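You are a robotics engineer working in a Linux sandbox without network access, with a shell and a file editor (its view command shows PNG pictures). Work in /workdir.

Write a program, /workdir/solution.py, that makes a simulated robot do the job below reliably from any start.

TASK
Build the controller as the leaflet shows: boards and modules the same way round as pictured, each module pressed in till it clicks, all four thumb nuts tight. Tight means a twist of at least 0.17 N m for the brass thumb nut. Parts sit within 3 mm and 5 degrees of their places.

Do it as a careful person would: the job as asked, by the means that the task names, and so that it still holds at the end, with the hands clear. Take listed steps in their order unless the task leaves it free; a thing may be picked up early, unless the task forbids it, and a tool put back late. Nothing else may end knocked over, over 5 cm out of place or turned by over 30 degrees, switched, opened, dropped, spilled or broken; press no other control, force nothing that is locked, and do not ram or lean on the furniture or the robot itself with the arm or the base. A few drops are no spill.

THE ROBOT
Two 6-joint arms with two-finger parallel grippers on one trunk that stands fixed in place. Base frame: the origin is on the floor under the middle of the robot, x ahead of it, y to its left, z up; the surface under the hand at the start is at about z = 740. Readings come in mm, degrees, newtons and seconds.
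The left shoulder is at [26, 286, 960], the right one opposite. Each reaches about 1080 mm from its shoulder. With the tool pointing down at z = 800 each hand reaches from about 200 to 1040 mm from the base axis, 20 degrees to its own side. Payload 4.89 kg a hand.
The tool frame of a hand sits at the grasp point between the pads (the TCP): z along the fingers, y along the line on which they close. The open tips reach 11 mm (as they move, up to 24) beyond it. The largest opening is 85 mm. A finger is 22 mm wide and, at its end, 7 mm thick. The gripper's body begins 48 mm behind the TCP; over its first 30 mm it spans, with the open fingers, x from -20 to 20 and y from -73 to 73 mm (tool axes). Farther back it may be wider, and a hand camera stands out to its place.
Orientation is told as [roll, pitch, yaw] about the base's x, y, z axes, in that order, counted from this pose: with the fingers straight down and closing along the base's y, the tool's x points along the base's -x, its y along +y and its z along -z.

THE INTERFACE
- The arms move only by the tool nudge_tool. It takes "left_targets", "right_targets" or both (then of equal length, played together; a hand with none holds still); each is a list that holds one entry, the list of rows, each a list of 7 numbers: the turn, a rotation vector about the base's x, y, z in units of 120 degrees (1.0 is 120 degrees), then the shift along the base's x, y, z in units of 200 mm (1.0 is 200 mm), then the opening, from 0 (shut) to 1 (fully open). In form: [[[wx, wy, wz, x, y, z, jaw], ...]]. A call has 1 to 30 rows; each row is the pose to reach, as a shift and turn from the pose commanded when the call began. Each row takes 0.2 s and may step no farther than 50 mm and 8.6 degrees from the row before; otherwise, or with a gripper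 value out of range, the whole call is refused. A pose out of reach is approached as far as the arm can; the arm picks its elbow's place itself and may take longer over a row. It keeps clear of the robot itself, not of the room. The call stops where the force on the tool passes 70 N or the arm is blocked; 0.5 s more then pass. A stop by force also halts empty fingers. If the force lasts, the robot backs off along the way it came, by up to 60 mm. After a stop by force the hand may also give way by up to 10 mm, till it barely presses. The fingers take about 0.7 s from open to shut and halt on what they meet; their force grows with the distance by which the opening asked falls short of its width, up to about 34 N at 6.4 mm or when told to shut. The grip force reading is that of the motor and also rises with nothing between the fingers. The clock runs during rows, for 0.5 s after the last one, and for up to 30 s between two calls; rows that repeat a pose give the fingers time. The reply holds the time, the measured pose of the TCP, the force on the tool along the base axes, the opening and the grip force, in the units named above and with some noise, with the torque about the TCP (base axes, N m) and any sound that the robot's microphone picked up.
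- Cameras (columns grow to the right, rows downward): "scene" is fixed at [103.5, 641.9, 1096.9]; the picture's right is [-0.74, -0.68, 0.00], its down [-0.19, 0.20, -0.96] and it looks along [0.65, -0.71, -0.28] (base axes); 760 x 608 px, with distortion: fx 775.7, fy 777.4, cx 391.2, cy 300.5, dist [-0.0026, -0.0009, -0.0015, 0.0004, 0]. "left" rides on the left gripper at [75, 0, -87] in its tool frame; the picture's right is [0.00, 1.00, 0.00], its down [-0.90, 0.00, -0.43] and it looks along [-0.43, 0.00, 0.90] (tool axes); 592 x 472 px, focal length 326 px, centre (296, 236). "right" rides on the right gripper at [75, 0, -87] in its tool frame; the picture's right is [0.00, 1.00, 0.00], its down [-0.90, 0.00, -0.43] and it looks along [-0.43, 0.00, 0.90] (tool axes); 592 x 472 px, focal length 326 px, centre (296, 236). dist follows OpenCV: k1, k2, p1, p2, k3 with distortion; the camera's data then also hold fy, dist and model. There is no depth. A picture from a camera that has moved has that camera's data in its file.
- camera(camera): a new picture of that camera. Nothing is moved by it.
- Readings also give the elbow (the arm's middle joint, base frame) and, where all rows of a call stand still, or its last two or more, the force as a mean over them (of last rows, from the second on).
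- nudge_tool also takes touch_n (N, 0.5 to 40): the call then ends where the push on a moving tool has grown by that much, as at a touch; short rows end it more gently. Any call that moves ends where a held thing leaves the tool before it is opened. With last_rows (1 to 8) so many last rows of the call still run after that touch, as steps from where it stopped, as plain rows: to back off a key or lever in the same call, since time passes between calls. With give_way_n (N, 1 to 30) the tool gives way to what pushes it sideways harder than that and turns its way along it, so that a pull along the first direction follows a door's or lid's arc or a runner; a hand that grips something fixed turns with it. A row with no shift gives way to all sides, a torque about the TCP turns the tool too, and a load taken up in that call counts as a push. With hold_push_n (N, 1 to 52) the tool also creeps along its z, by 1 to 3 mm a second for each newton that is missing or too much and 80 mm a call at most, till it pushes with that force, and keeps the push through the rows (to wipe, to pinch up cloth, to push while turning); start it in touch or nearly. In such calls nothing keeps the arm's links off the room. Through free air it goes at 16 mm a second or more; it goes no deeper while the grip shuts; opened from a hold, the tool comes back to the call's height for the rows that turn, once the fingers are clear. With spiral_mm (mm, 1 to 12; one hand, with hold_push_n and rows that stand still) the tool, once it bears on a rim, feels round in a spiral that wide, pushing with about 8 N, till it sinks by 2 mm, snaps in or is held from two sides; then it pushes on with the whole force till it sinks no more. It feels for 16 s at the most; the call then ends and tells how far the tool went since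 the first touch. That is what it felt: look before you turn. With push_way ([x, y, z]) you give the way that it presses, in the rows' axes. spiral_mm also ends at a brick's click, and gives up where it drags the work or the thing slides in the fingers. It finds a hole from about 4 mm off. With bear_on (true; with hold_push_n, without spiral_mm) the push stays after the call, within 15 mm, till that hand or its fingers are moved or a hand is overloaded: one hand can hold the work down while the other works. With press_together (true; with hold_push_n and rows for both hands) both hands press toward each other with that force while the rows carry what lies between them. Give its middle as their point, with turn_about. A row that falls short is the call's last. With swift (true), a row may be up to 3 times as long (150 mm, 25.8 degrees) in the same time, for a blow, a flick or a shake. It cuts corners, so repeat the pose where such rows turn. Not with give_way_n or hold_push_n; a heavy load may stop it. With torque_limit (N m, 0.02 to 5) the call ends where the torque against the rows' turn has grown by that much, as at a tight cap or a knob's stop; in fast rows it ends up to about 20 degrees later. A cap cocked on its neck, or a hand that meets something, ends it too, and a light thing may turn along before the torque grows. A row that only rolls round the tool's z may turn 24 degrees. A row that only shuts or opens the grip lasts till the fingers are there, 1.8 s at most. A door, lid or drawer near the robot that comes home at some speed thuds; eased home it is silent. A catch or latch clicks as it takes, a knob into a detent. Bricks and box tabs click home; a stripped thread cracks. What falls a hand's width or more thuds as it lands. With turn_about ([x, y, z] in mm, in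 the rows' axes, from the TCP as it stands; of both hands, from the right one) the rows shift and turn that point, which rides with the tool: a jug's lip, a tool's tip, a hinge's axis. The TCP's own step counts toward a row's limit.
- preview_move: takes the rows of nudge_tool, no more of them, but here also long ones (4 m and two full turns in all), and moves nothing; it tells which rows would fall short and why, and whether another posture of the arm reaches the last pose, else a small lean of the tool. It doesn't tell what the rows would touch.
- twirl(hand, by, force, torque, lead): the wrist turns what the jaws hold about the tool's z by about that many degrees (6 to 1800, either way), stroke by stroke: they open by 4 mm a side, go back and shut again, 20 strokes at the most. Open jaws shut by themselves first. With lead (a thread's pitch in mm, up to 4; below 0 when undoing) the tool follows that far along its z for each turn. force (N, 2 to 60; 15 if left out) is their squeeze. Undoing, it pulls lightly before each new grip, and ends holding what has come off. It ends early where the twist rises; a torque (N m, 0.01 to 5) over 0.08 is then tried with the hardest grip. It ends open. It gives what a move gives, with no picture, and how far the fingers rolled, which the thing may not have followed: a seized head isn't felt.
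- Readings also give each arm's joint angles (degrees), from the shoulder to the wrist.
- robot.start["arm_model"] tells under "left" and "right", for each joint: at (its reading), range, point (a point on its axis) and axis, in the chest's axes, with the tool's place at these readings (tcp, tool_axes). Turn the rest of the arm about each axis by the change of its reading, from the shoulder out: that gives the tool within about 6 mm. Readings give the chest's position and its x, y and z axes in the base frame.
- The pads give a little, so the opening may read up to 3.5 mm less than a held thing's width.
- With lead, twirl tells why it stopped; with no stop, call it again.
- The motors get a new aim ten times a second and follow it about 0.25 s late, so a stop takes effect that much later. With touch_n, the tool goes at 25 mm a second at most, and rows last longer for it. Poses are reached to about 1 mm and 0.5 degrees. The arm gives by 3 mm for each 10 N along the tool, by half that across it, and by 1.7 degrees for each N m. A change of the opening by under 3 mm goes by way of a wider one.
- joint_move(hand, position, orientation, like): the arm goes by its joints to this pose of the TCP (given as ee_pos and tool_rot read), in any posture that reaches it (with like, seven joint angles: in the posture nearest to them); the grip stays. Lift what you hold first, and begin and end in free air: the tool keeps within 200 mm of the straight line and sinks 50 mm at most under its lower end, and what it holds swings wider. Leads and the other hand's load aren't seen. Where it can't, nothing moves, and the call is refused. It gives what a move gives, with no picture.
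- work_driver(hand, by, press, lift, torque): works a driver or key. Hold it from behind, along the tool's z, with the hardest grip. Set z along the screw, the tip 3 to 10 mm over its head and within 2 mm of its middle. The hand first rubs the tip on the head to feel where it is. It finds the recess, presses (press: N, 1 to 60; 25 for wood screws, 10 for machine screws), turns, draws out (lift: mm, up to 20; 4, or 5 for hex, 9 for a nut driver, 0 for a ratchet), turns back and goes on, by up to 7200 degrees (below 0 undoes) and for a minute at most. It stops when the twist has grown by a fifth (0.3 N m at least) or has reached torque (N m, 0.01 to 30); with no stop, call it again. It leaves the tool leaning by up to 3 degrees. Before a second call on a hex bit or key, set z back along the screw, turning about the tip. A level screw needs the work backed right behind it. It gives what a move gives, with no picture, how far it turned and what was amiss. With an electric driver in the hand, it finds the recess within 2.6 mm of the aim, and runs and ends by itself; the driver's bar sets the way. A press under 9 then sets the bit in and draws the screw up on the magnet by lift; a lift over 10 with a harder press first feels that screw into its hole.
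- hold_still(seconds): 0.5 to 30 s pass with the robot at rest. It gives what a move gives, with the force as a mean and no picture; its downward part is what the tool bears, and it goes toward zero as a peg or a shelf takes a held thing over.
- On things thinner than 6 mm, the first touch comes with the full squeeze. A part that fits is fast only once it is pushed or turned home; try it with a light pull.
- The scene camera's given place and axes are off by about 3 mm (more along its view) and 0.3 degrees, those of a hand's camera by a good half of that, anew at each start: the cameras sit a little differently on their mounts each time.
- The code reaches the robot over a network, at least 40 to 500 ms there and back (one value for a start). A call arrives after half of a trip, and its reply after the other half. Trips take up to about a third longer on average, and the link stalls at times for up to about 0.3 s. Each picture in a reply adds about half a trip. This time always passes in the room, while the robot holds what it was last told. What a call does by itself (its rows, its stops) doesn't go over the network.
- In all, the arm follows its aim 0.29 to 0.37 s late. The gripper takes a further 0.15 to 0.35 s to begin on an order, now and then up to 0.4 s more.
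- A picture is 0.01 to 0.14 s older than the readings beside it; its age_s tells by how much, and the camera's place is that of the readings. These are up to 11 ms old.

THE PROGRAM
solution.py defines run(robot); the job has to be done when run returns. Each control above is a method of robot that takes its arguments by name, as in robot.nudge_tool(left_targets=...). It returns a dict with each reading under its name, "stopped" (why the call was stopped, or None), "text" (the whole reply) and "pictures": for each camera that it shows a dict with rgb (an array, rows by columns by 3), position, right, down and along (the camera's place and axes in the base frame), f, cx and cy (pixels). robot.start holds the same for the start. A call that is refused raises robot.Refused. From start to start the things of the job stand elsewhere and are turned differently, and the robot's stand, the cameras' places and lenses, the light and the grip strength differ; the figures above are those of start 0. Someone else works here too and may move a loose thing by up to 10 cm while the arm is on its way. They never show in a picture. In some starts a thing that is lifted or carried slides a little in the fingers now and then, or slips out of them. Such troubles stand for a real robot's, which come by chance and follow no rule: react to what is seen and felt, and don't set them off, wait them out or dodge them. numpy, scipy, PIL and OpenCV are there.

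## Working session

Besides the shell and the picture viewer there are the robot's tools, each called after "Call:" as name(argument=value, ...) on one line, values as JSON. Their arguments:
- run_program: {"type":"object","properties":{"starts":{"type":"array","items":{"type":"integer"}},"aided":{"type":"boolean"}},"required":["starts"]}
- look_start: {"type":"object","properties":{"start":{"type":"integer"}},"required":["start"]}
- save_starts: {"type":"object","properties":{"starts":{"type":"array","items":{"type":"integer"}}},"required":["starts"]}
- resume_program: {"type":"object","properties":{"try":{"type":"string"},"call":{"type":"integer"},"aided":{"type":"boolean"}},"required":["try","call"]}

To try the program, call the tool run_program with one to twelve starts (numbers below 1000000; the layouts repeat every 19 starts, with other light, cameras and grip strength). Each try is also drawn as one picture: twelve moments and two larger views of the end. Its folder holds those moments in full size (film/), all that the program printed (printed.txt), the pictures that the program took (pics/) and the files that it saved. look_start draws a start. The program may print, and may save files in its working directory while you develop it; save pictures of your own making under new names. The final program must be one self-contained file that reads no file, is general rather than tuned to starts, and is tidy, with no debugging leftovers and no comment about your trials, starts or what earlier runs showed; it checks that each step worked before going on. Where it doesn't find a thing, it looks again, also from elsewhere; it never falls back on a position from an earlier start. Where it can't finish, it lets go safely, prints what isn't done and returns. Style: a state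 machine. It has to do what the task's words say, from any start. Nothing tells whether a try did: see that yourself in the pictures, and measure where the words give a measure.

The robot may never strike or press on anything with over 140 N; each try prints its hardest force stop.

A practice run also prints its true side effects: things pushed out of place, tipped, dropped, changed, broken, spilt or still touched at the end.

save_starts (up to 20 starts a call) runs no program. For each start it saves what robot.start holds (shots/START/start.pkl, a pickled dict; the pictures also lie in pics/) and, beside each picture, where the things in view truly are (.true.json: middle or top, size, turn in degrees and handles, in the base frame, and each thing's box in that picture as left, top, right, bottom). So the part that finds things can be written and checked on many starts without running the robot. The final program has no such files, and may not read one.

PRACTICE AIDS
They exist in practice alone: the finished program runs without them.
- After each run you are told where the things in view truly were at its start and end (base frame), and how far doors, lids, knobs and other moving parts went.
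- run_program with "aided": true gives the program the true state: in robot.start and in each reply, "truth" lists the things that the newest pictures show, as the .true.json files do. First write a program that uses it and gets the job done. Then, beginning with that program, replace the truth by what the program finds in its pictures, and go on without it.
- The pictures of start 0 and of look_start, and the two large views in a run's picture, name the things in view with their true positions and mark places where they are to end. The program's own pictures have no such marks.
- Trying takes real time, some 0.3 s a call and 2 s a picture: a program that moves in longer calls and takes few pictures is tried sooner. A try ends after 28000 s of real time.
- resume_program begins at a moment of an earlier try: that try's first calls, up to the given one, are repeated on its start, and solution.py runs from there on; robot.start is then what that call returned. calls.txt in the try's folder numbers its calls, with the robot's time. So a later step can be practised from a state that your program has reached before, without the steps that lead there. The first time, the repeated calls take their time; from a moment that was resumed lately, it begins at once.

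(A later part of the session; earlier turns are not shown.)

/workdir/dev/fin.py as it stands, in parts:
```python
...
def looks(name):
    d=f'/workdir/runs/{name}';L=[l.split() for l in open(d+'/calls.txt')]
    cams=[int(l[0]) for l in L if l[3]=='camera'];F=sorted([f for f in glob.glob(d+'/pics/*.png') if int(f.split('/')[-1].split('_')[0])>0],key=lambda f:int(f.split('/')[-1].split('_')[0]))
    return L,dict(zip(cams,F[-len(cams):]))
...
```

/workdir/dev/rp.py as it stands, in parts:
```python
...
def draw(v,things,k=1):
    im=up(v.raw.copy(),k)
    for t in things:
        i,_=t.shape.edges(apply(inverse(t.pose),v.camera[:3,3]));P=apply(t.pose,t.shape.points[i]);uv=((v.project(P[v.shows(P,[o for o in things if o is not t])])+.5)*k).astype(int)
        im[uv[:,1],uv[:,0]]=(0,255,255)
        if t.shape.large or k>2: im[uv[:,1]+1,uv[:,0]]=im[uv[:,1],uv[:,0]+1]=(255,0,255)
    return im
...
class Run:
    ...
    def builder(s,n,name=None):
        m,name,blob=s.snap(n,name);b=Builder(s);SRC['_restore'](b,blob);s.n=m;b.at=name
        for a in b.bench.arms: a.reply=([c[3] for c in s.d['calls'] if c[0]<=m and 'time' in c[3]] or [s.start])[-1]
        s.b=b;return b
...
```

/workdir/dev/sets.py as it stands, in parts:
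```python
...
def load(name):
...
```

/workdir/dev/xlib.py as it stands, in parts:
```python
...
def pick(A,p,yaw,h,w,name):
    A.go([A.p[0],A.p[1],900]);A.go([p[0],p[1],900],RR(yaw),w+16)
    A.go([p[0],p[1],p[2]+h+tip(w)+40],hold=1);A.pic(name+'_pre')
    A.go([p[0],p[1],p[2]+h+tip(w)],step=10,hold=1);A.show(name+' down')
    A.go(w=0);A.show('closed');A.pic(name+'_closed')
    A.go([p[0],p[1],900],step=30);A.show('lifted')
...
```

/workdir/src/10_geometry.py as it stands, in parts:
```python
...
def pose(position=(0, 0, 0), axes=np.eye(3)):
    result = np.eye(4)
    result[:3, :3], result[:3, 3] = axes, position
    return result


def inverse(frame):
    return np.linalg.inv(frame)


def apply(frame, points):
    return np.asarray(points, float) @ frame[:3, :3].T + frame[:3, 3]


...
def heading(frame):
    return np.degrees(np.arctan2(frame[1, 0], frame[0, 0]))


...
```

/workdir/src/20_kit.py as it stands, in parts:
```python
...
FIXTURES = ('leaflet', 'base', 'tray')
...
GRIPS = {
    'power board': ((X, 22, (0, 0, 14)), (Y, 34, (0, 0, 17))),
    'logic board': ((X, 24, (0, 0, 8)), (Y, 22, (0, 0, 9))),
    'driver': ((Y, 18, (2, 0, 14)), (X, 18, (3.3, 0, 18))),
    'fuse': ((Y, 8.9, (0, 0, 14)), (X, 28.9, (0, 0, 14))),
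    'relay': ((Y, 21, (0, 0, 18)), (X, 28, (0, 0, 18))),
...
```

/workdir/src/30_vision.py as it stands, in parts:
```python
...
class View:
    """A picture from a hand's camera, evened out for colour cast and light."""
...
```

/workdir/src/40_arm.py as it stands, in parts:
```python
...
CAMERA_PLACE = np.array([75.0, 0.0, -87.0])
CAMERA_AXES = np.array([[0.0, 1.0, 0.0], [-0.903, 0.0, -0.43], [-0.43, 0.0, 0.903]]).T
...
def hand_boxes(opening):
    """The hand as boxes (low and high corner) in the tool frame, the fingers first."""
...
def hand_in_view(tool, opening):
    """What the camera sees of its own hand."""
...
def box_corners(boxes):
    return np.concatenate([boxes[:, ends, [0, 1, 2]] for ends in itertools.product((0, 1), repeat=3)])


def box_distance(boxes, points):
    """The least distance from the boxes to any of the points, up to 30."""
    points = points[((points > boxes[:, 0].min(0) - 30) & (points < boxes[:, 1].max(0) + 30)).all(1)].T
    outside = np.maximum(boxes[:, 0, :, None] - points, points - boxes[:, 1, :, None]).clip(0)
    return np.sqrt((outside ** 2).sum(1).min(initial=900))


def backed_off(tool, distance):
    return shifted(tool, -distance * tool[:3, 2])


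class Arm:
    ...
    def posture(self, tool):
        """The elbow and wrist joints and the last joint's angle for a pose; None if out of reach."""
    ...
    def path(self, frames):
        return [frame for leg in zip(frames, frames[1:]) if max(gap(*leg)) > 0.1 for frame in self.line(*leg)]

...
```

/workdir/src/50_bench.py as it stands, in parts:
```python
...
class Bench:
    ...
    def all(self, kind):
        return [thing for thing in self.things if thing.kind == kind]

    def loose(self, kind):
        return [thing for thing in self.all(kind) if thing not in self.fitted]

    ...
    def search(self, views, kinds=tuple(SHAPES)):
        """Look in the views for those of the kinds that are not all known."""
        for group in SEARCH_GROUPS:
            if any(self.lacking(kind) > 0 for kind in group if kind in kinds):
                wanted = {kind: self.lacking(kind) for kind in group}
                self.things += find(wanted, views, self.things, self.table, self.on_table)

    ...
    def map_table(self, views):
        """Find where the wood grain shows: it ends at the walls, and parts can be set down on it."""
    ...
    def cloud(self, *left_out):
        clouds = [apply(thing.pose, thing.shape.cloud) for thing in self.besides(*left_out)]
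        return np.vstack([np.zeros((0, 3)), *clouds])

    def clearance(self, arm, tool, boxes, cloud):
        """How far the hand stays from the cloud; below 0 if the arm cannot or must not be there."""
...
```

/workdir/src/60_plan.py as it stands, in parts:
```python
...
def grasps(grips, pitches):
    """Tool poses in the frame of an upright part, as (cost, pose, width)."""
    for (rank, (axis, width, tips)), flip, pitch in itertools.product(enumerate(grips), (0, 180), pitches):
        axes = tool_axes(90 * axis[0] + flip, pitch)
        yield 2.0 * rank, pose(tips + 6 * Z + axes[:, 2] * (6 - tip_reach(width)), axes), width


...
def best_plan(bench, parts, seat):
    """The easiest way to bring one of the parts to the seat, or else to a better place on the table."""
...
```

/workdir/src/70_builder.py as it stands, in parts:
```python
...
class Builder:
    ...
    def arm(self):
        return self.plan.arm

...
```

View /workdir/v/end021.png

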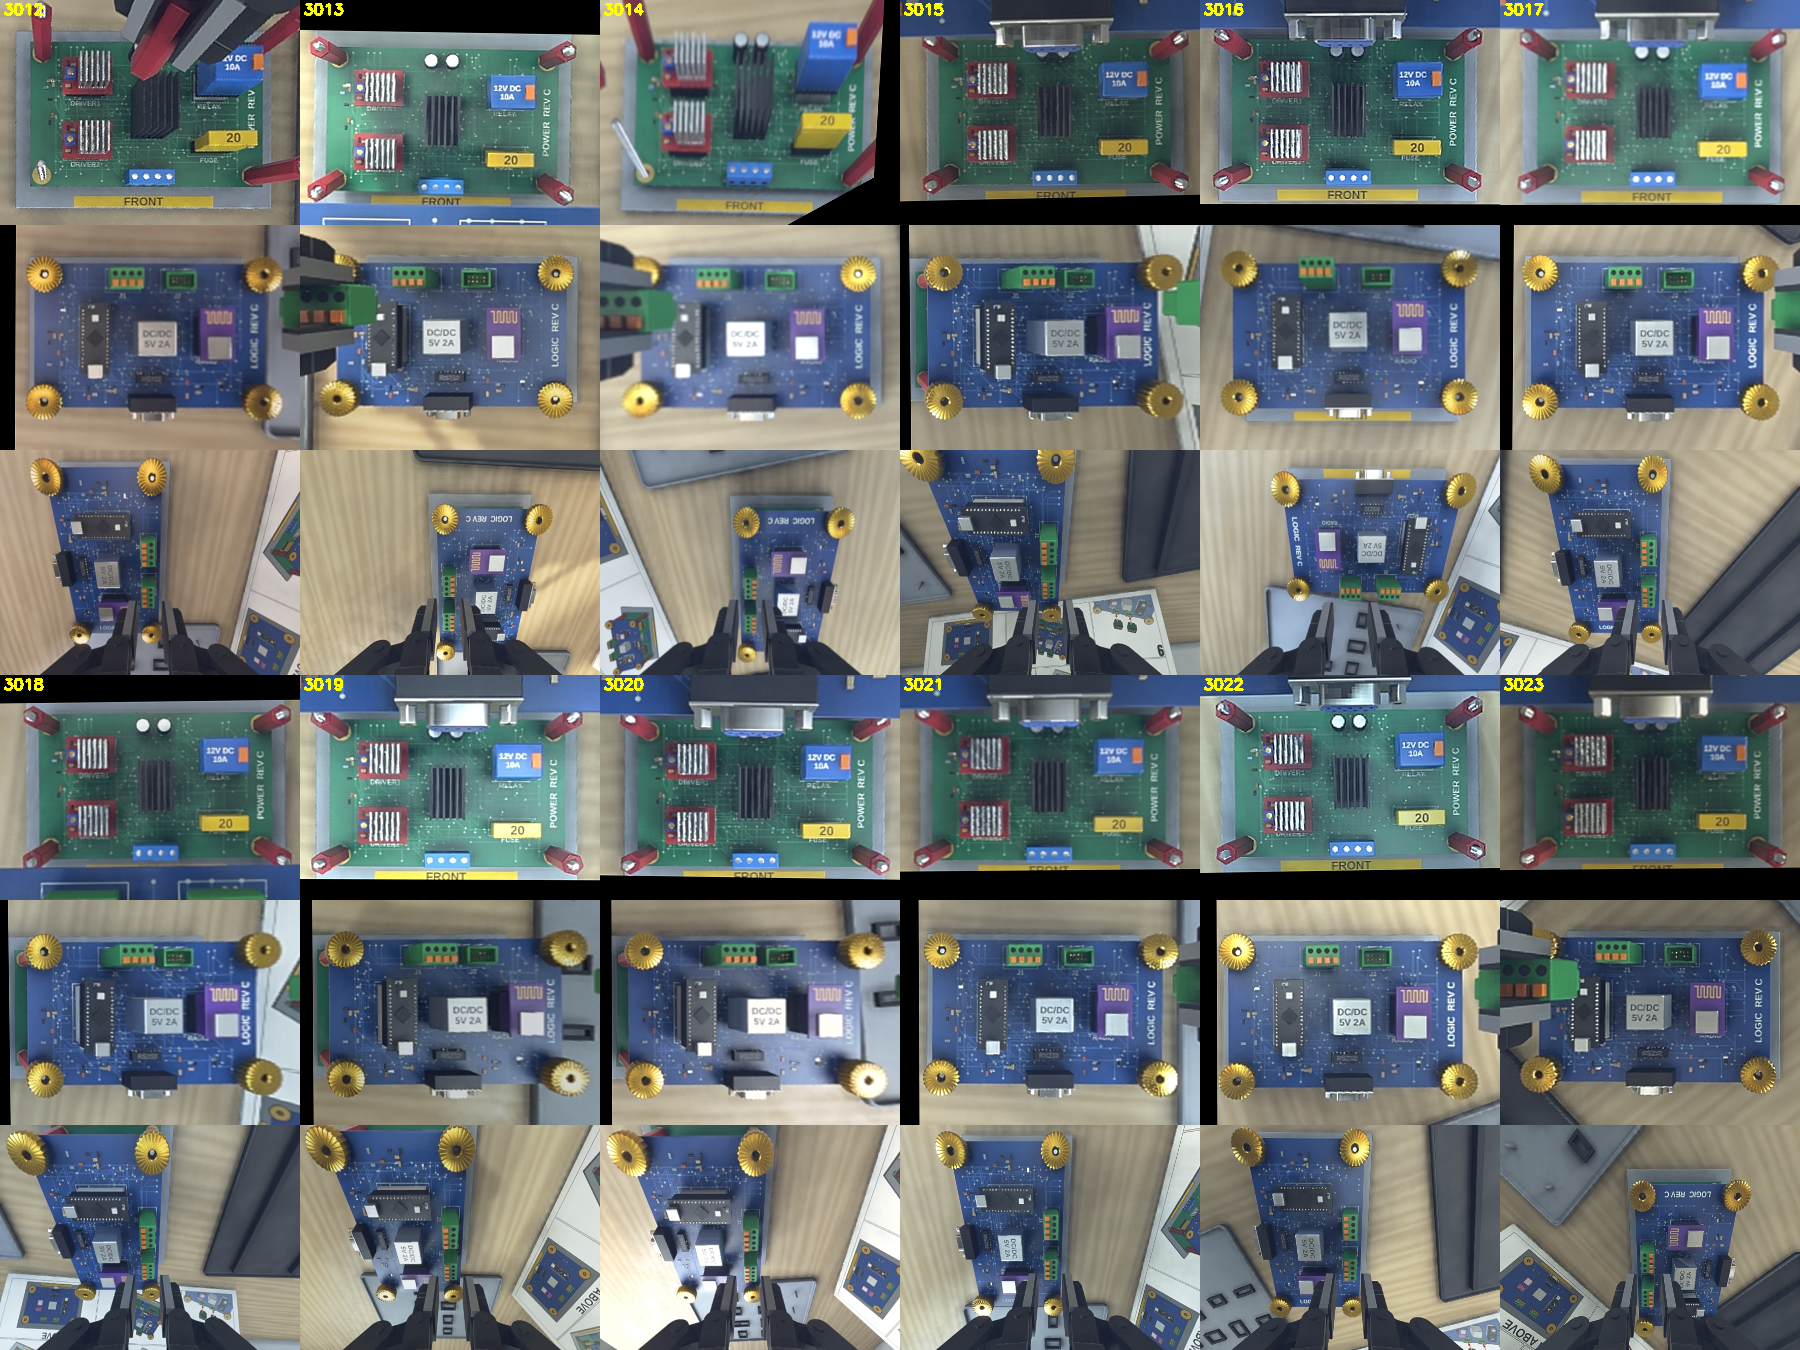

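View /workdir/v/end021b.png

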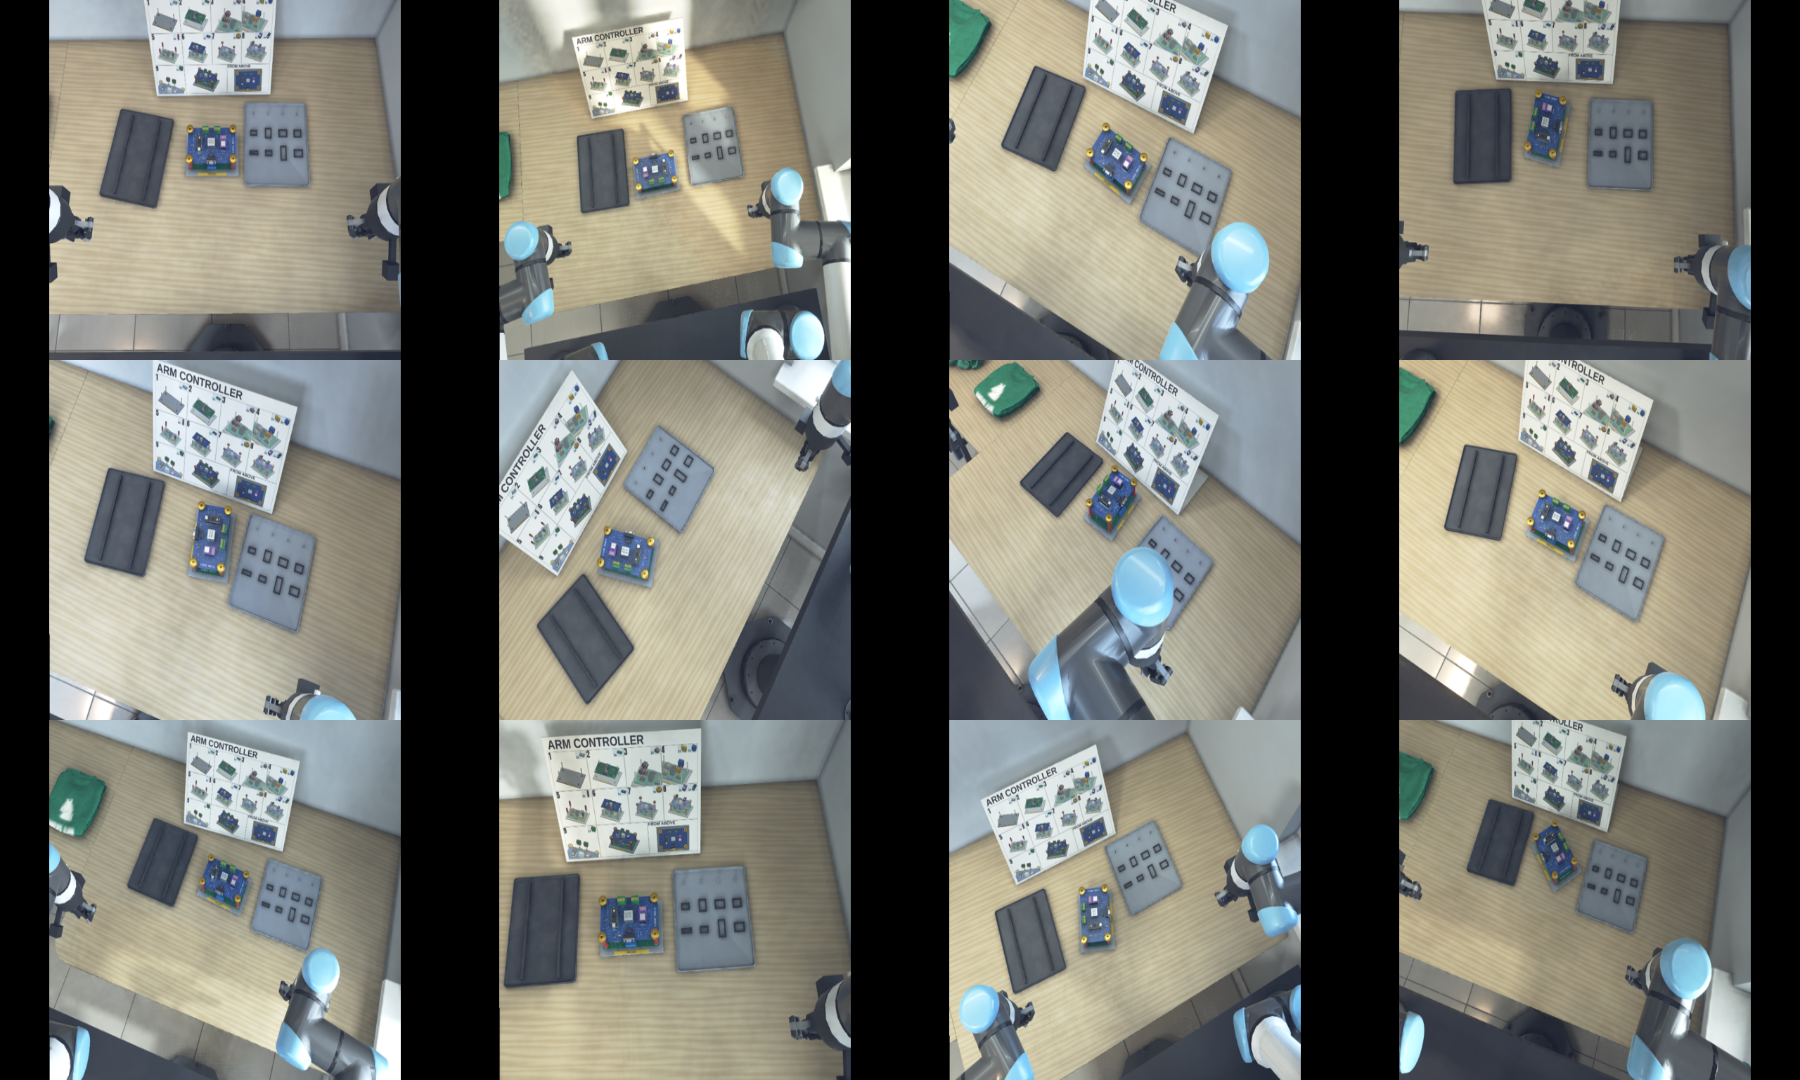

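Call:
run_program(starts=[3024,3025,3026,3027,3028,3029,3030])

```text
start 3024: the program ran to its end; ended at 1774 s after 666 calls; force stops 0; side effects: none; picture: runs/022_start3024/film.png
truly, at the start (base frame, mm): controller base middle [618.0, -10.0, 775.0], turned -90.0 degrees; power board middle [517.0, 305.0, 770.0], turned -106.0 degrees; logic board middle [682.0, 236.0, 765.0], turned -98.0 degrees; long red spacer middle [515.0, 57.0, 763.0], turned -38.0 degrees; long red spacer middle [580.0, -370.0, 763.0], turned -121.0 degrees; long red spacer middle [757.0, -74.0, 763.0], turned 43.0 degrees; long red spacer middle [398.0, -365.0, 763.0], turned -173.0 degrees; motor driver module middle [827.0, -341.0, 753.0], turned 96.0 degrees; motor driver module middle [681.0, -273.0, 757.0], turned -120.0 degrees; plug-in relay middle [345.0, -216.0, 758.0], turned -49.0 degrees; blade fuse middle [735.0, 50.0, 754.0], turned 81.0 degrees; processor module middle [628.0, -424.0, 750.0], turned 40.0 degrees; radio module middle [715.0, -356.0, 754.0], turned -44.0 degrees; terminal plug middle [797.0, -394.0, 752.0], turned -176.0 degrees; terminal plug middle [428.0, -308.0, 752.0], turned -136.0 degrees; brass thumb nut middle [518.0, -84.0, 746.0], turned 54.0 degrees
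truly, at the end (base frame, mm): controller base middle [616.0, -11.0, 775.0], turned -90.0 degrees; power board middle [616.0, -11.0, 771.0], turned -90.0 degrees; logic board middle [614.0, -11.0, 814.0], turned -90.0 degrees; long red spacer middle [658.0, 60.0, 780.0], turned -35.0 degrees; long red spacer middle [574.0, -83.0, 780.0], turned -90.0 degrees; long red spacer middle [657.0, -83.0, 780.0], turned 33.0 degrees; long red spacer middle [574.0, 61.0, 780.0], turned -155.0 degrees; motor driver module middle [595.0, 31.0, 772.0], turned -91.0 degrees; blade fuse middle [593.0, -53.0, 773.0], turned -90.0 degrees; processor module middle [617.0, 28.0, 817.0], turned -90.0 degrees; radio module middle [619.0, -50.0, 816.0], turned -90.0 degrees; terminal plug middle [655.0, -30.0, 819.0], turned -90.0 degrees; terminal plug middle [655.0, 8.0, 819.0], turned -91.0 degrees; brass thumb nut middle [574.0, -83.0, 811.0], turned 154.0 degrees; brass thumb nut middle [658.0, -83.0, 811.0], turned -32.0 degrees; brass thumb nut middle [659.0, 61.0, 811.0], turned 98.0 degrees
The controller is built.

start 3025: the program ran to its end; ended at 1587 s after 734 calls; force stops 0; side effects: none; picture: runs/022_start3025/film.png
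truly, at the start (base frame, mm): controller base middle [768.0, 40.0, 775.0], turned -90.0 degrees; power board middle [653.0, 286.0, 769.0], turned -155.0 degrees; logic board middle [823.0, 346.0, 765.0], turned -75.0 degrees; long red spacer middle [934.0, -203.0, 746.0], turned -94.0 degrees; long red spacer middle [654.0, 37.0, 763.0], turned -62.0 degrees; long red spacer middle [645.0, -316.0, 763.0], turned -110.0 degrees; long red spacer middle [879.0, 36.0, 763.0], turned 95.0 degrees; motor driver module middle [616.0, -225.0, 753.0], turned 158.0 degrees; motor driver module middle [656.0, -375.0, 753.0], turned -61.0 degrees; plug-in relay middle [561.0, -152.0, 758.0], turned -70.0 degrees; blade fuse middle [1031.0, -181.0, 754.0], turned 45.0 degrees; processor module middle [1027.0, -255.0, 750.0], turned 112.0 degrees; radio module middle [894.0, 85.0, 750.0], turned 130.0 degrees; terminal plug middle [637.0, -16.0, 752.0], turned -71.0 degrees; terminal plug middle [724.0, -189.0, 756.0], turned 107.0 degrees; brass thumb nut middle [515.0, -160.0, 746.0], turned -24.0 degrees
truly, at the end (base frame, mm): controller base middle [767.0, 41.0, 775.0], turned -90.0 degrees; power board middle [768.0, 41.0, 771.0], turned -90.0 degrees; logic board middle [764.0, 40.0, 814.0], turned -90.0 degrees; long red spacer middle [725.0, 114.0, 780.0], turned -31.0 degrees; long red spacer middle [724.0, -31.0, 780.0], turned -89.0 degrees; motor driver module middle [747.0, 84.0, 772.0], turned -90.0 degrees; processor module middle [767.0, 79.0, 817.0], turned -90.0 degrees; radio module middle [769.0, 1.0, 816.0], turned -91.0 degrees; terminal plug middle [805.0, 21.0, 819.0], turned -90.0 degrees; terminal plug middle [805.0, 59.0, 819.0], turned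 -90.0 degrees; brass thumb nut middle [810.0, 113.0, 811.0], turned 59.0 degrees; brass thumb nut middle [726.0, 113.0, 811.0], turned -129.0 degrees; brass thumb nut middle [808.0, -31.0, 811.0], turned 168.0 degrees; brass thumb nut middle [724.0, -31.0, 811.0], turned 68.0 degrees
The controller is built.

start 3026: the program ran to its end; ended at 1992 s after 691 calls; force stops 0; side effects: none; picture: runs/022_start3026/film.png
truly, at the start (base frame, mm): controller base middle [768.0, 40.0, 775.0], turned -90.0 degrees; power board middle [649.0, 274.0, 768.0], turned -127.0 degrees; logic board middle [817.0, 330.0, 764.0], turned -83.0 degrees; long red spacer middle [625.0, -197.0, 746.0], turned -95.0 degrees; long red spacer middle [735.0, -332.0, 763.0], turned -70.0 degrees; long red spacer middle [920.0, -27.0, 763.0], turned -10.0 degrees; long red spacer middle [758.0, -270.0, 767.0], turned 69.0 degrees; motor driver module middle [652.0, -26.0, 753.0], turned -165.0 degrees; motor driver module middle [888.0, 65.0, 753.0], turned -67.0 degrees; plug-in relay middle [857.0, -221.0, 762.0], turned 41.0 degrees; blade fuse middle [611.0, 86.0, 754.0], turned 4.0 degrees; processor module middle [528.0, -120.0, 750.0], turned 93.0 degrees; radio module middle [889.0, -121.0, 754.0], turned 177.0 degrees; terminal plug middle [781.0, -182.0, 756.0], turned 180.0 degrees; terminal plug middle [901.0, 10.0, 752.0], turned -131.0 degrees; brass thumb nut middle [564.0, -26.0, 746.0], turned 150.0 degrees
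truly, at the end (base frame, mm): controller base middle [767.0, 40.0, 775.0], turned -91.0 degrees; power board middle [768.0, 40.0, 771.0], turned -91.0 degrees; logic board middle [765.0, 40.0, 814.0], turned -91.0 degrees; long red spacer middle [728.0, 113.0, 780.0], turned -154.0 degrees; long red spacer middle [724.0, -31.0, 780.0], turned -41.0 degrees; long red spacer middle [812.0, 111.0, 780.0], turned 27.0 degrees; motor driver module middle [748.0, 83.0, 772.0], turned -91.0 degrees; blade fuse middle [744.0, -2.0, 773.0], turned -91.0 degrees; processor module middle [768.0, 79.0, 817.0], turned -91.0 degrees; radio module middle [769.0, 1.0, 816.0], turned -92.0 degrees; terminal plug middle [806.0, 58.0, 819.0], turned -91.0 degrees; terminal plug middle [805.0, 20.0, 819.0], turned -92.0 degrees; brass thumb nut middle [811.0, 111.0, 811.0], turned -158.0 degrees; brass thumb nut middle [808.0, -33.0, 811.0], turned 9.0 degrees; brass thumb nut middle [724.0, -31.0, 811.0], turned 88.0 degrees; brass thumb nut middle [727.0, 113.0, 811.0], turned 17.0 degrees
Setback in approach: the spacer is no longer where it was
Setback in approach: the plug lies otherwise than it seemed
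The controller is built.

start 3027: the program ran to its end; ended at 450 s after 265 calls; force stops 0; side effects: none; picture: runs/022_start3027/film.png
truly, at the start (base frame, mm): controller base middle [543.0, 84.0, 775.0], turned -178.0 degrees; power board middle [575.0, 292.0, 765.0], turned -156.0 degrees; logic board middle [778.0, 138.0, 759.0], turned -115.0 degrees; long red spacer middle [907.0, -239.0, 763.0], turned -117.0 degrees; long red spacer middle [857.0, -319.0, 763.0], turned -163.0 degrees; long red spacer middle [943.0, -288.0, 763.0], turned 152.0 degrees; long red spacer middle [673.0, 58.0, 763.0], turned -53.0 degrees; motor driver module middle [626.0, -119.0, 757.0], turned -127.0 degrees; motor driver module middle [657.0, -228.0, 757.0], turned -122.0 degrees; plug-in relay middle [939.0, -196.0, 758.0], turned 116.0 degrees; blade fuse middle [509.0, -259.0, 754.0], turned 34.0 degrees; processor module middle [533.0, -302.0, 750.0], turned -84.0 degrees; radio module middle [699.0, -64.0, 750.0], turned -88.0 degrees; terminal plug middle [603.0, -22.0, 752.0], turned 178.0 degrees; terminal plug middle [726.0, -195.0, 756.0], turned -54.0 degrees; brass thumb nut middle [806.0, -45.0, 746.0], turned 34.0 degrees
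truly, at the end (base frame, mm): controller base middle [543.0, 84.0, 775.0], turned -178.0 degrees; power board middle [542.0, 83.0, 771.0], turned -178.0 degrees; logic board middle [778.0, 138.0, 759.0], turned -115.0 degrees; long red spacer middle [907.0, -239.0, 763.0], turned -117.0 degrees; long red spacer middle [857.0, -319.0, 763.0], turned -163.0 degrees; long red spacer middle [943.0, -288.0, 763.0], turned 152.0 degrees; long red spacer middle [673.0, 58.0, 763.0], turned -53.0 degrees; motor driver module middle [585.0, 64.0, 772.0], turned -178.0 degrees; motor driver module middle [584.0, 106.0, 772.0], turned -178.0 degrees; plug-in relay middle [939.0, -196.0, 758.0], turned 116.0 degrees; blade fuse middle [499.0, 105.0, 773.0], turned -178.0 degrees; processor module middle [533.0, -302.0, 750.0], turned -84.0 degrees; radio module middle [699.0, -64.0, 750.0], turned -88.0 degrees; terminal plug middle [603.0, -22.0, 752.0], turned 178.0 degrees; terminal plug middle [726.0, -195.0, 756.0], turned -54.0 degrees; brass thumb nut middle [806.0, -45.0, 746.0], turned 34.0 degrees
Setback in approach: no hand can get at the relay
Setback in approach: no hand can get at the relay
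Setback in approach: no hand can get at the relay
Setback in approach: no hand can get at the relay
Setback in approach: no hand can get at the relay
Setback in approach: no hand can get at the relay
Setback in approach: no hand can get at the relay
Setback in approach: no hand can get at the relay
Setback in approach: no hand can get at the relay
Setback in approach: no hand can get at the relay
Setback in approach: no hand can get at the relay
Setback in approach: no hand can get at the relay
Setback in approach: no hand can get at the relay
Setback in approach: no hand can get at the relay
Setback in approach: no hand can get at the relay
Setback in approach: no hand can get at the relay
Setback in approach: no hand can get at the relay
Setback in approach: no hand can get at the relay
Setback in approach: no hand can get at the relay
Not done: relay, spacer, spacer, spacer, spacer, logic board, nut, nut, nut, nut, radio, processor, plug, plug

start 3028: the program ran to its end; ended at 1593 s after 635 calls; force stops 0; side effects: none; picture: runs/022_start3028/film.png
truly, at the start (base frame, mm): controller base middle [771.0, 31.0, 775.0], turned -94.0 degrees; power board middle [597.0, 361.0, 767.0], turned 38.0 degrees; logic board middle [810.0, 381.0, 763.0], turned 83.0 degrees; long red spacer middle [644.0, -221.0, 763.0], turned 136.0 degrees; long red spacer middle [877.0, -52.0, 763.0], turned -60.0 degrees; long red spacer middle [943.0, -196.0, 763.0], turned 87.0 degrees; long red spacer middle [731.0, -406.0, 763.0], turned 159.0 degrees; motor driver module middle [788.0, -105.0, 757.0], turned -158.0 degrees; motor driver module middle [709.0, -115.0, 757.0], turned 142.0 degrees; plug-in relay middle [1010.0, -257.0, 758.0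], turned 161.0 degrees; blade fuse middle [610.0, 138.0, 754.0], turned -104.0 degrees; processor module middle [960.0, -341.0, 750.0], turned 130.0 degrees; radio module middle [616.0, 23.0, 750.0], turned -84.0 degrees; terminal plug middle [810.0, -408.0, 752.0], turned -94.0 degrees; terminal plug middle [880.0, 113.0, 752.0], turned -3.0 degrees; brass thumb nut middle [668.0, 9.0, 746.0], turned 156.0 degrees
truly, at the end (base frame, mm): controller base middle [771.0, 29.0, 775.0], turned -94.0 degrees; power board middle [772.0, 29.0, 771.0], turned -94.0 degrees; logic board middle [768.0, 29.0, 814.0], turned -94.0 degrees; long red spacer middle [725.0, -40.0, 780.0], turned -34.0 degrees; long red spacer middle [734.0, 104.0, 780.0], turned 94.0 degrees; motor driver module middle [754.0, 72.0, 772.0], turned -94.0 degrees; processor module middle [773.0, 68.0, 817.0], turned -94.0 degrees; radio module middle [771.0, -10.0, 816.0], turned -93.0 degrees; terminal plug middle [808.0, 8.0, 819.0], turned -94.0 degrees; terminal plug middle [810.0, 46.0, 819.0], turned -94.0 degrees; brass thumb nut middle [818.0, 99.0, 811.0], turned 45.0 degrees; brass thumb nut middle [809.0, -45.0, 811.0], turned -31.0 degrees; brass thumb nut middle [725.0, -40.0, 811.0], turned -26.0 degrees; brass thumb nut middle [734.0, 104.0, 811.0], turned 128.0 degrees
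The controller is built.

start 3029: the program ran to its end; ended at 1573 s after 686 calls; force stops 0; side effects: none; picture: runs/022_start3029/film.png
truly, at the start (base frame, mm): controller base middle [604.0, 58.0, 775.0], turned 175.0 degrees; power board middle [498.0, 288.0, 766.0], turned -115.0 degrees; logic board middle [691.0, 296.0, 765.0], turned -177.0 degrees; long red spacer middle [600.0, -155.0, 767.0], turned -151.0 degrees; long red spacer middle [795.0, 106.0, 763.0], turned -166.0 degrees; long red spacer middle [510.0, -168.0, 763.0], turned -39.0 degrees; long red spacer middle [874.0, -356.0, 763.0], turned -140.0 degrees; motor driver module middle [611.0, -388.0, 753.0], turned 179.0 degrees; motor driver module middle [538.0, -47.0, 753.0], turned 121.0 degrees; plug-in relay middle [548.0, -370.0, 758.0], turned -149.0 degrees; blade fuse middle [469.0, -226.0, 754.0], turned -6.0 degrees; processor module middle [757.0, -262.0, 754.0], turned 119.0 degrees; radio module middle [772.0, -59.0, 750.0], turned -98.0 degrees; terminal plug middle [666.0, -129.0, 756.0], turned -75.0 degrees; terminal plug middle [599.0, -114.0, 756.0], turned -34.0 degrees; brass thumb nut middle [811.0, -159.0, 748.0], turned 153.0 degrees
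truly, at the end (base frame, mm): controller base middle [604.0, 60.0, 775.0], turned 175.0 degrees; power board middle [604.0, 61.0, 771.0], turned 175.0 degrees; logic board middle [605.0, 62.0, 814.0], turned 175.0 degrees; long red spacer middle [529.0, 24.0, 780.0], turned 176.0 degrees; long red spacer middle [673.0, 12.0, 780.0], turned -64.0 degrees; motor driver module middle [644.0, 36.0, 772.0], turned 175.0 degrees; plug-in relay middle [559.0, 45.0, 777.0], turned 176.0 degrees; processor module middle [643.0, 57.0, 817.0], turned 175.0 degrees; radio module middle [565.0, 61.0, 816.0], turned 175.0 degrees; terminal plug middle [620.0, 20.0, 819.0], turned 175.0 degrees; terminal plug middle [583.0, 23.0, 819.0], turned 175.0 degrees; brass thumb nut middle [679.0, 96.0, 811.0], turned -106.0 degrees; brass thumb nut middle [672.0, 12.0, 811.0], turned -16.0 degrees; brass thumb nut middle [529.0, 24.0, 811.0], turned -99.0 degrees; brass thumb nut middle [536.0, 108.0, 811.0], turned 142.0 degrees; board tray middle [640.0, 268.0, 747.0], turned -101.0 degrees
Setback in approach: the power board is no longer where it was
Setback in approach: the spacer lies otherwise than it seemed
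Setback in approach: the nut lies otherwise than it seemed
The controller is built.

start 3030: the program ran to its end; ended at 1455 s after 637 calls; force stops 0; side effects: none; picture: runs/022_start3030/film.png
truly, at the start (base frame, mm): controller base middle [566.0, 18.0, 775.0], turned -1.0 degrees; power board middle [632.0, 355.0, 770.0], turned -2.0 degrees; logic board middle [785.0, 305.0, 765.0], turned -88.0 degrees; long red spacer middle [505.0, -179.0, 763.0], turned -166.0 degrees; long red spacer middle [722.0, 43.0, 763.0], turned -35.0 degrees; long red spacer middle [823.0, -29.0, 763.0], turned 131.0 degrees; long red spacer middle [481.0, -307.0, 763.0], turned 169.0 degrees; motor driver module middle [732.0, -361.0, 753.0], turned 122.0 degrees; motor driver module middle [804.0, 93.0, 753.0], turned -65.0 degrees; plug-in relay middle [640.0, -365.0, 758.0], turned 152.0 degrees; blade fuse middle [766.0, -63.0, 754.0], turned -120.0 degrees; processor module middle [671.0, -265.0, 754.0], turned -33.0 degrees; radio module middle [847.0, 22.0, 750.0], turned 71.0 degrees; terminal plug middle [803.0, -147.0, 756.0], turned -105.0 degrees; terminal plug middle [550.0, -216.0, 752.0], turned 59.0 degrees; brass thumb nut middle [935.0, -266.0, 746.0], turned 147.0 degrees
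truly, at the end (base frame, mm): controller base middle [562.0, 21.0, 775.0], turned -1.0 degrees; power board middle [562.0, 21.0, 771.0], turned -1.0 degrees; logic board middle [562.0, 18.0, 814.0], turned -1.0 degrees; long red spacer middle [633.0, -23.0, 780.0], turned 114.0 degrees; long red spacer middle [489.0, -20.0, 780.0], turned -179.0 degrees; motor driver module middle [519.0, 1.0, 772.0], turned -2.0 degrees; blade fuse middle [604.0, -3.0, 773.0], turned -1.0 degrees; processor module middle [523.0, 21.0, 817.0], turned -1.0 degrees; radio module middle [601.0, 22.0, 816.0], turned -1.0 degrees; terminal plug middle [581.0, 58.0, 819.0], turned -1.0 degrees; terminal plug middle [544.0, 59.0, 819.0], turned -1.0 degrees; brass thumb nut middle [489.0, -20.0, 811.0], turned -127.0 degrees; brass thumb nut middle [491.0, 64.0, 811.0], turned -66.0 degrees; brass thumb nut middle [635.0, 61.0, 811.0], turned 50.0 degrees; brass thumb nut middle [633.0, -23.0, 811.0], turned -73.0 degrees
The controller is built.
```

```bash
cd /workdir && export OMP_NUM_THREADS=1 && ls -d runs/*_start6 runs/*_start25 runs/*_start2001 && python -m dev.fin 022_start3027 135 190 | grep CAM && cat > /tmp/m3.py <<'E'
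import sys;sys.path.insert(0,'/workdir')
import cv2,numpy as np
from dev.fin import looks
L,P=looks('022_start3027');N=sorted(P)
ims=[cv2.putText(cv2.imread(P[n]),str(n),(4,20),0,.7,(0,0,255),2) for n in N[:4]+N[-2:]]
cv2.imwrite('v/f3027.png',np.vstack([np.hstack(ims[:3]),np.hstack(ims[3:])]))
E
python /tmp/m3.py
```

```text
runs/008_start6
runs/011_start6
runs/016_start25
runs/019_start2001
#140 CAM 167_right.png tool [579.4 106.2 836. ]
#142 CAM 169_right.png tool [ 588.9 -205.1  836.3]
#144 CAM 171_right.png tool [ 508.1 -260.9  819.2]
#154 CAM 182_right.png tool [504.7  92.7 903.2]
#156 CAM 185_right.png tool [500.3 103.8 830.5]
#169 CAM 199_right.png tool [499.8 104.1 838. ]
#172 CAM 202_right.png tool [ 873.2 -197.8  918.3]
#174 CAM 205_right.png tool [ 968.9 -280.5  876.5]
#176 CAM 207_right.png tool [ 917.  -258.8  919.8]
#178 CAM 209_right.png tool [ 827.3 -129.   850.1]
#181 CAM 212_right.png tool [ 888.2 -152.4  953.3]
#183 CAM 214_right.png tool [ 837.6 -280.1  849.4]
#187 CAM 219_right.png tool [ 880.4 -230.9  954.6]
#189 CAM 221_right.png tool [ 957.1 -336.2  839.1]
```

View /workdir/v/f3027.png

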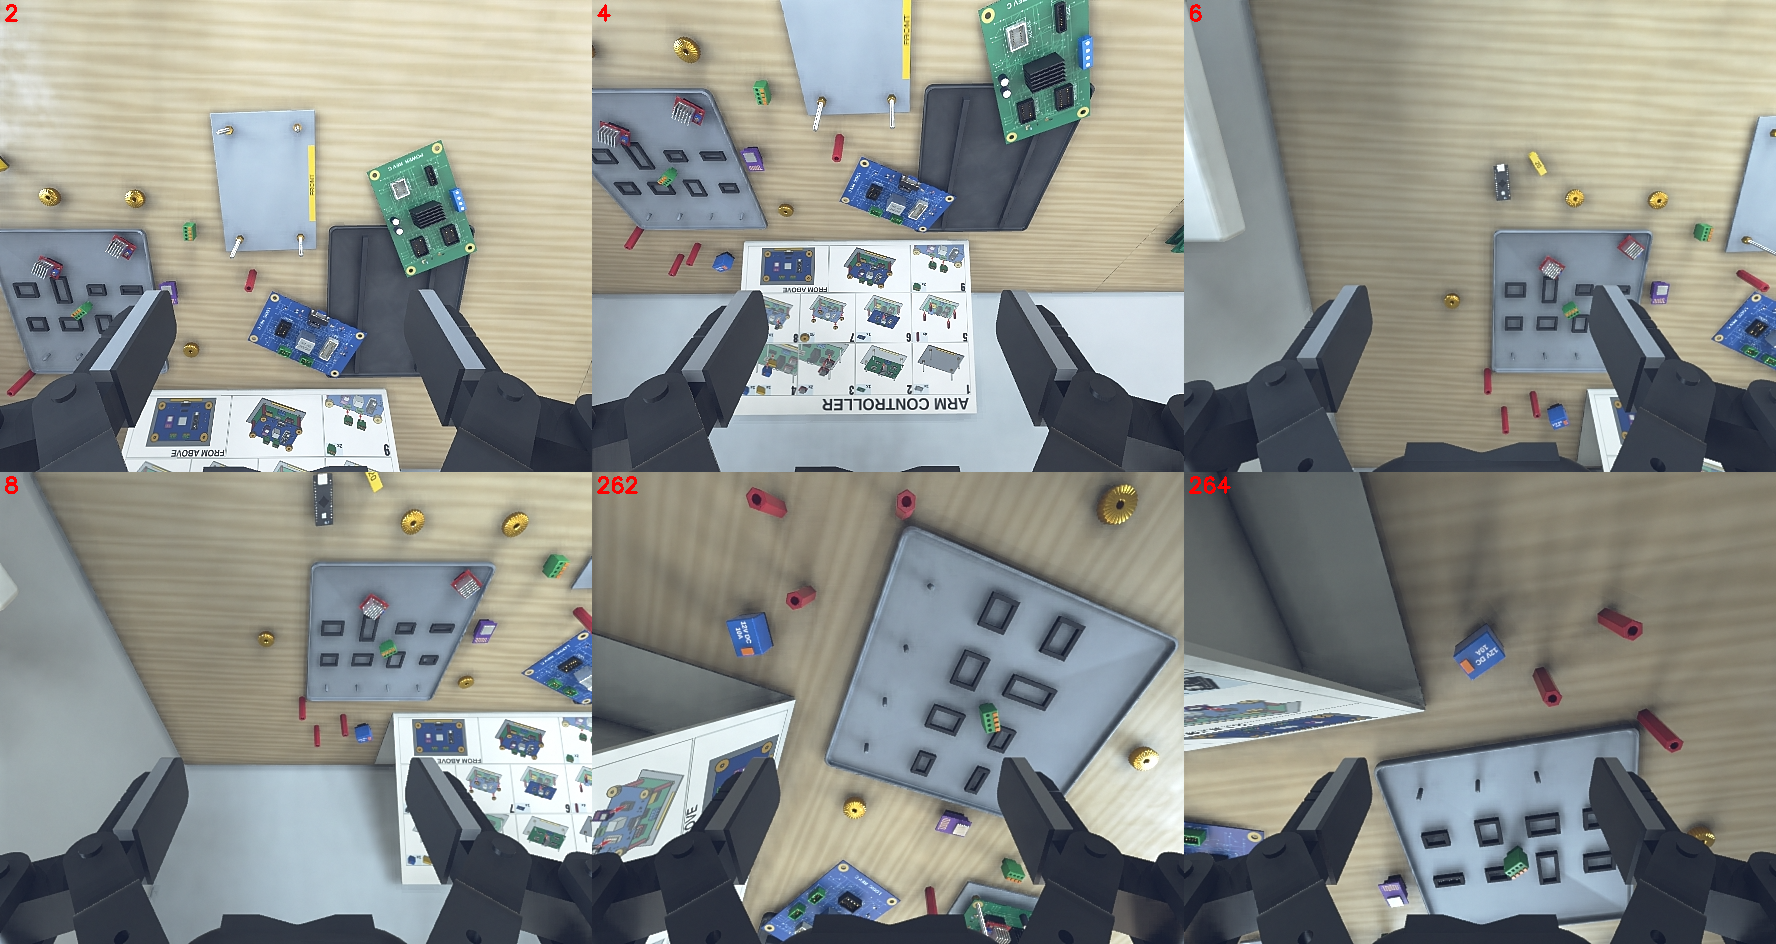

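```bash
cd /workdir && export OMP_NUM_THREADS=1 && cat > dev/fv.py <<'E'
"""views of final-build runs (no rec.pkl)"""
from dev.rp import *
from dev.fin import looks
def fview(f,err=None,op=85):
    p=json.load(open(f[:-3]+'json'));p['rgb']=cv2.imread(f)[...,::-1].copy()
    R=Rotation.from_matrix(np.c_[p['right'],p['down'],p['along']]@CAMERA_AXES.T).as_matrix();tool=pose(p['position']-R@CAMERA_PLACE,R)
    v=View(p,hand_in_view(tool,op),np.eye(4) if err is None else err['right' in f]);v.raw=p['rgb'];v.tool=tool;return v
def fsurvey(name,arms):
    L,P=looks(name);V=[fview(P[n]) for n in sorted(P)[:4]];B=Bench(arms);B.search(V,FIXTURES);B.map_table(V);return B,V
E
cat > /tmp/t9.py <<'E'
import sys;sys.path.insert(0,'/workdir')
from dev.fv import *
for name in ('016_start25','019_start2001'):
    r=Run(name)
    for m,nm,blob in r.d['snaps']:
        b=r.builder(m,nm)
        if b.steps[0][0]=='relay' and nm=='approach': break
    B=b.bench;p=best_plan(B,B.loose('relay'),b.seat);print(name,B.walls,fmt(B.all('leaflet')[0]),p.final,p.width,p.pick[:3,2].round(2),round(heading(p.pick)),round(p.cost,1))
for name in ('020_start3008','022_start3027'):
    S,V=fsurvey(name,B.arms);lf=S.all('leaflet')[0];print(name,S.walls,fmt(lf),fm(lf.match),len(S.bare))
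    w0,l0=B.walls,B.all('leaflet')[0].pose
    for w,l in ((S.walls,lf.pose),(S.walls,l0),(w0,lf.pose)):
        B.walls=w;B.all('leaflet')[0].pose=l;p=best_plan(B,B.loose('relay'),b.seat);print('   ',p and (p.final,p.width,p.pick[:3,2].round(2),round(heading(p.pick)),round(p.cost,1)))
    B.walls=w0;B.all('leaflet')[0].pose=l0
B.walls=S.walls;B.all('leaflet')[0].pose=lf.pose
rel=B.loose('relay')[0];arm=B.arms[1]
for c,g,w in grasps(GRIPS['relay'],(0,-18,18,-36,36)):
    tool=rel.pose@g;bx=np.r_[hand_boxes(w)[:2],hand_boxes(w+7)];d=lambda k,bx,t=tool:round(min(box_distance(bx,apply(inverse(t),apply(o.pose,o.shape.cloud))) for o in B.all(k)),1);po=arm.posture(tool)
    print(w,tool[:3,2].round(2),round(heading(tool)),'roll',po and round(po[1]),'clear',round(B.clearance(arm,tool,bx,B.cloud(rel)),1),round(B.clearance(arm,backed_off(tool,48),bx,B.cloud(rel)),1),'leaf',d('leaflet',bx),d('leaflet',bx[-4:]),d('leaflet',bx,backed_off(tool,48)),'spacer',d('spacer',bx),d('spacer',bx[-4:]),'wall',round(B.walls[0]-apply(tool,box_corners(bx))[:,0].max()),po and (round(B.walls[0]-po[0][1:,0].max()),round(np.linalg.norm(B.cloud(rel)[:,None]-po[0][1:],axis=2).min())))
cv2.imwrite('v/f3027b.png',np.hstack([draw(v,[lf]) for v in V[1:]])[...,::-1])
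E
python /tmp/t9.py
```

```text
016_start25 [1094.  645.  594.] leaflet [971.6  65.9 875.7] h-89 t60 False 28 [ 0.3   0.16 -0.94] -153 14.8
019_start2001 [1097.  633.  597.] leaflet [972.8  63.5 876.2] h-89 t60 False 28 [ 0.29  0.14 -0.95] -153 15.6
020_start3008 [1097.  615.  591.] leaflet [970.6  63.7 875.7] h-90 t60 (0.67,0.63,looks 1.69,q 0.42,s 12748,True) 293
    (False, 28, array([ 0.29,  0.14, -0.95]), -153, np.float64(19.8))
    (False, 28, array([ 0.29,  0.14, -0.95]), -153, np.float64(15.6))
    (False, 28, array([ 0.29,  0.14, -0.95]), -153, np.float64(19.8))
022_start3027 [1097.  651.  594.] leaflet [969.5  60.8 878.5] h-89 t60 (0.72,0.72,looks 1.70,q 0.52,s 15078,True) 335
    None
    (False, 28, array([ 0.29,  0.14, -0.95]), -153, np.float64(15.6))
    None
21 [ 0.02  0.   -1.  ] -63 roll -111 clear 0.0 0.0 leaf 0.0 0.0 0.0 spacer 9.3 23.8 wall 83 (162, 111)
21 [-0.12  0.28 -0.95] -63 roll None clear -1.0 -1.0 leaf 4.0 4.0 25.0 spacer 2.6 16.1 wall 71 None
21 [ 0.16 -0.27 -0.95] -63 roll -107 clear 0.0 0.0 leaf 0.0 0.0 0.0 spacer 17.8 30.0 wall 90 (198, 125)
21 [-0.25  0.53 -0.81] -62 roll None clear -1.0 -1.0 leaf 30.0 30.0 30.0 spacer 0.0 11.2 wall 50 None
21 [ 0.28 -0.52 -0.81] -64 roll -104 clear 0.0 0.0 leaf 0.0 0.0 0.0 spacer 19.8 30.0 wall 97 (230, 134)
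21 [ 0.02  0.   -1.  ] 117 roll 69 clear 0.0 0.0 leaf 0.0 0.0 0.0 spacer 9.3 23.8 wall 83 (162, 111)
21 [ 0.16 -0.27 -0.95] 117 roll 73 clear 0.0 0.0 leaf 0.0 0.0 0.0 spacer 17.8 30.0 wall 90 (198, 125)
21 [-0.12  0.28 -0.95] 117 roll None clear -1.0 -1.0 leaf 20.4 20.4 30.0 spacer 2.6 16.1 wall 68 None
21 [ 0.28 -0.52 -0.81] 116 roll 76 clear 0.0 0.0 leaf 0.0 0.0 0.0 spacer 19.8 30.0 wall 97 (230, 134)
21 [-0.25  0.53 -0.81] 118 roll None clear -1.0 -1.0 leaf 30.0 30.0 30.0 spacer 0.0 11.2 wall 43 None
28 [ 0.02  0.   -1.  ] 27 roll 159 clear 0.0 0.0 leaf 0.0 0.0 0.0 spacer 27.7 28.7 wall 64 (162, 110)
28 [-0.26 -0.14 -0.96] 27 roll None clear -1.0 -1.0 leaf 0.0 0.0 0.0 spacer 29.2 30.0 wall 30 None
28 [ 0.29  0.14 -0.95] 27 roll 158 clear 1.0 20.9 leaf 1.0 3.3 20.9 spacer 16.6 16.6 wall 96 (234, 175)
28 [-0.51 -0.26 -0.82] 27 roll None clear -1.0 -1.0 leaf 0.0 0.0 0.0 spacer 29.0 30.0 wall -2 None
28 [ 0.54  0.27 -0.8 ] 27 roll 159 clear 3.4 9.1 leaf 8.9 20.3 30.0 spacer 3.4 3.4 wall 133 (298, 160)
28 [ 0.02  0.   -1.  ] -153 roll -21 clear 0.0 6.9 leaf 0.0 0.0 6.9 spacer 27.7 28.7 wall 90 (162, 110)
28 [ 0.29  0.14 -0.95] -153 roll -22 clear 1.0 20.9 leaf 1.0 6.7 20.9 spacer 16.6 16.6 wall 120 (234, 175)
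28 [-0.26 -0.14 -0.96] -153 roll None clear -1.0 -1.0 leaf 0.0 0.0 0.0 spacer 29.2 30.0 wall 34 None
28 [ 0.54  0.27 -0.8 ] -153 roll -21 clear 3.4 9.1 leaf 8.9 20.3 30.0 spacer 3.4 3.4 wall 135 (298, 160)
28 [-0.51 -0.26 -0.82] -153 roll None clear -1.0 -1.0 leaf 0.0 0.0 0.0 spacer 29.0 30.0 wall -14 None
```

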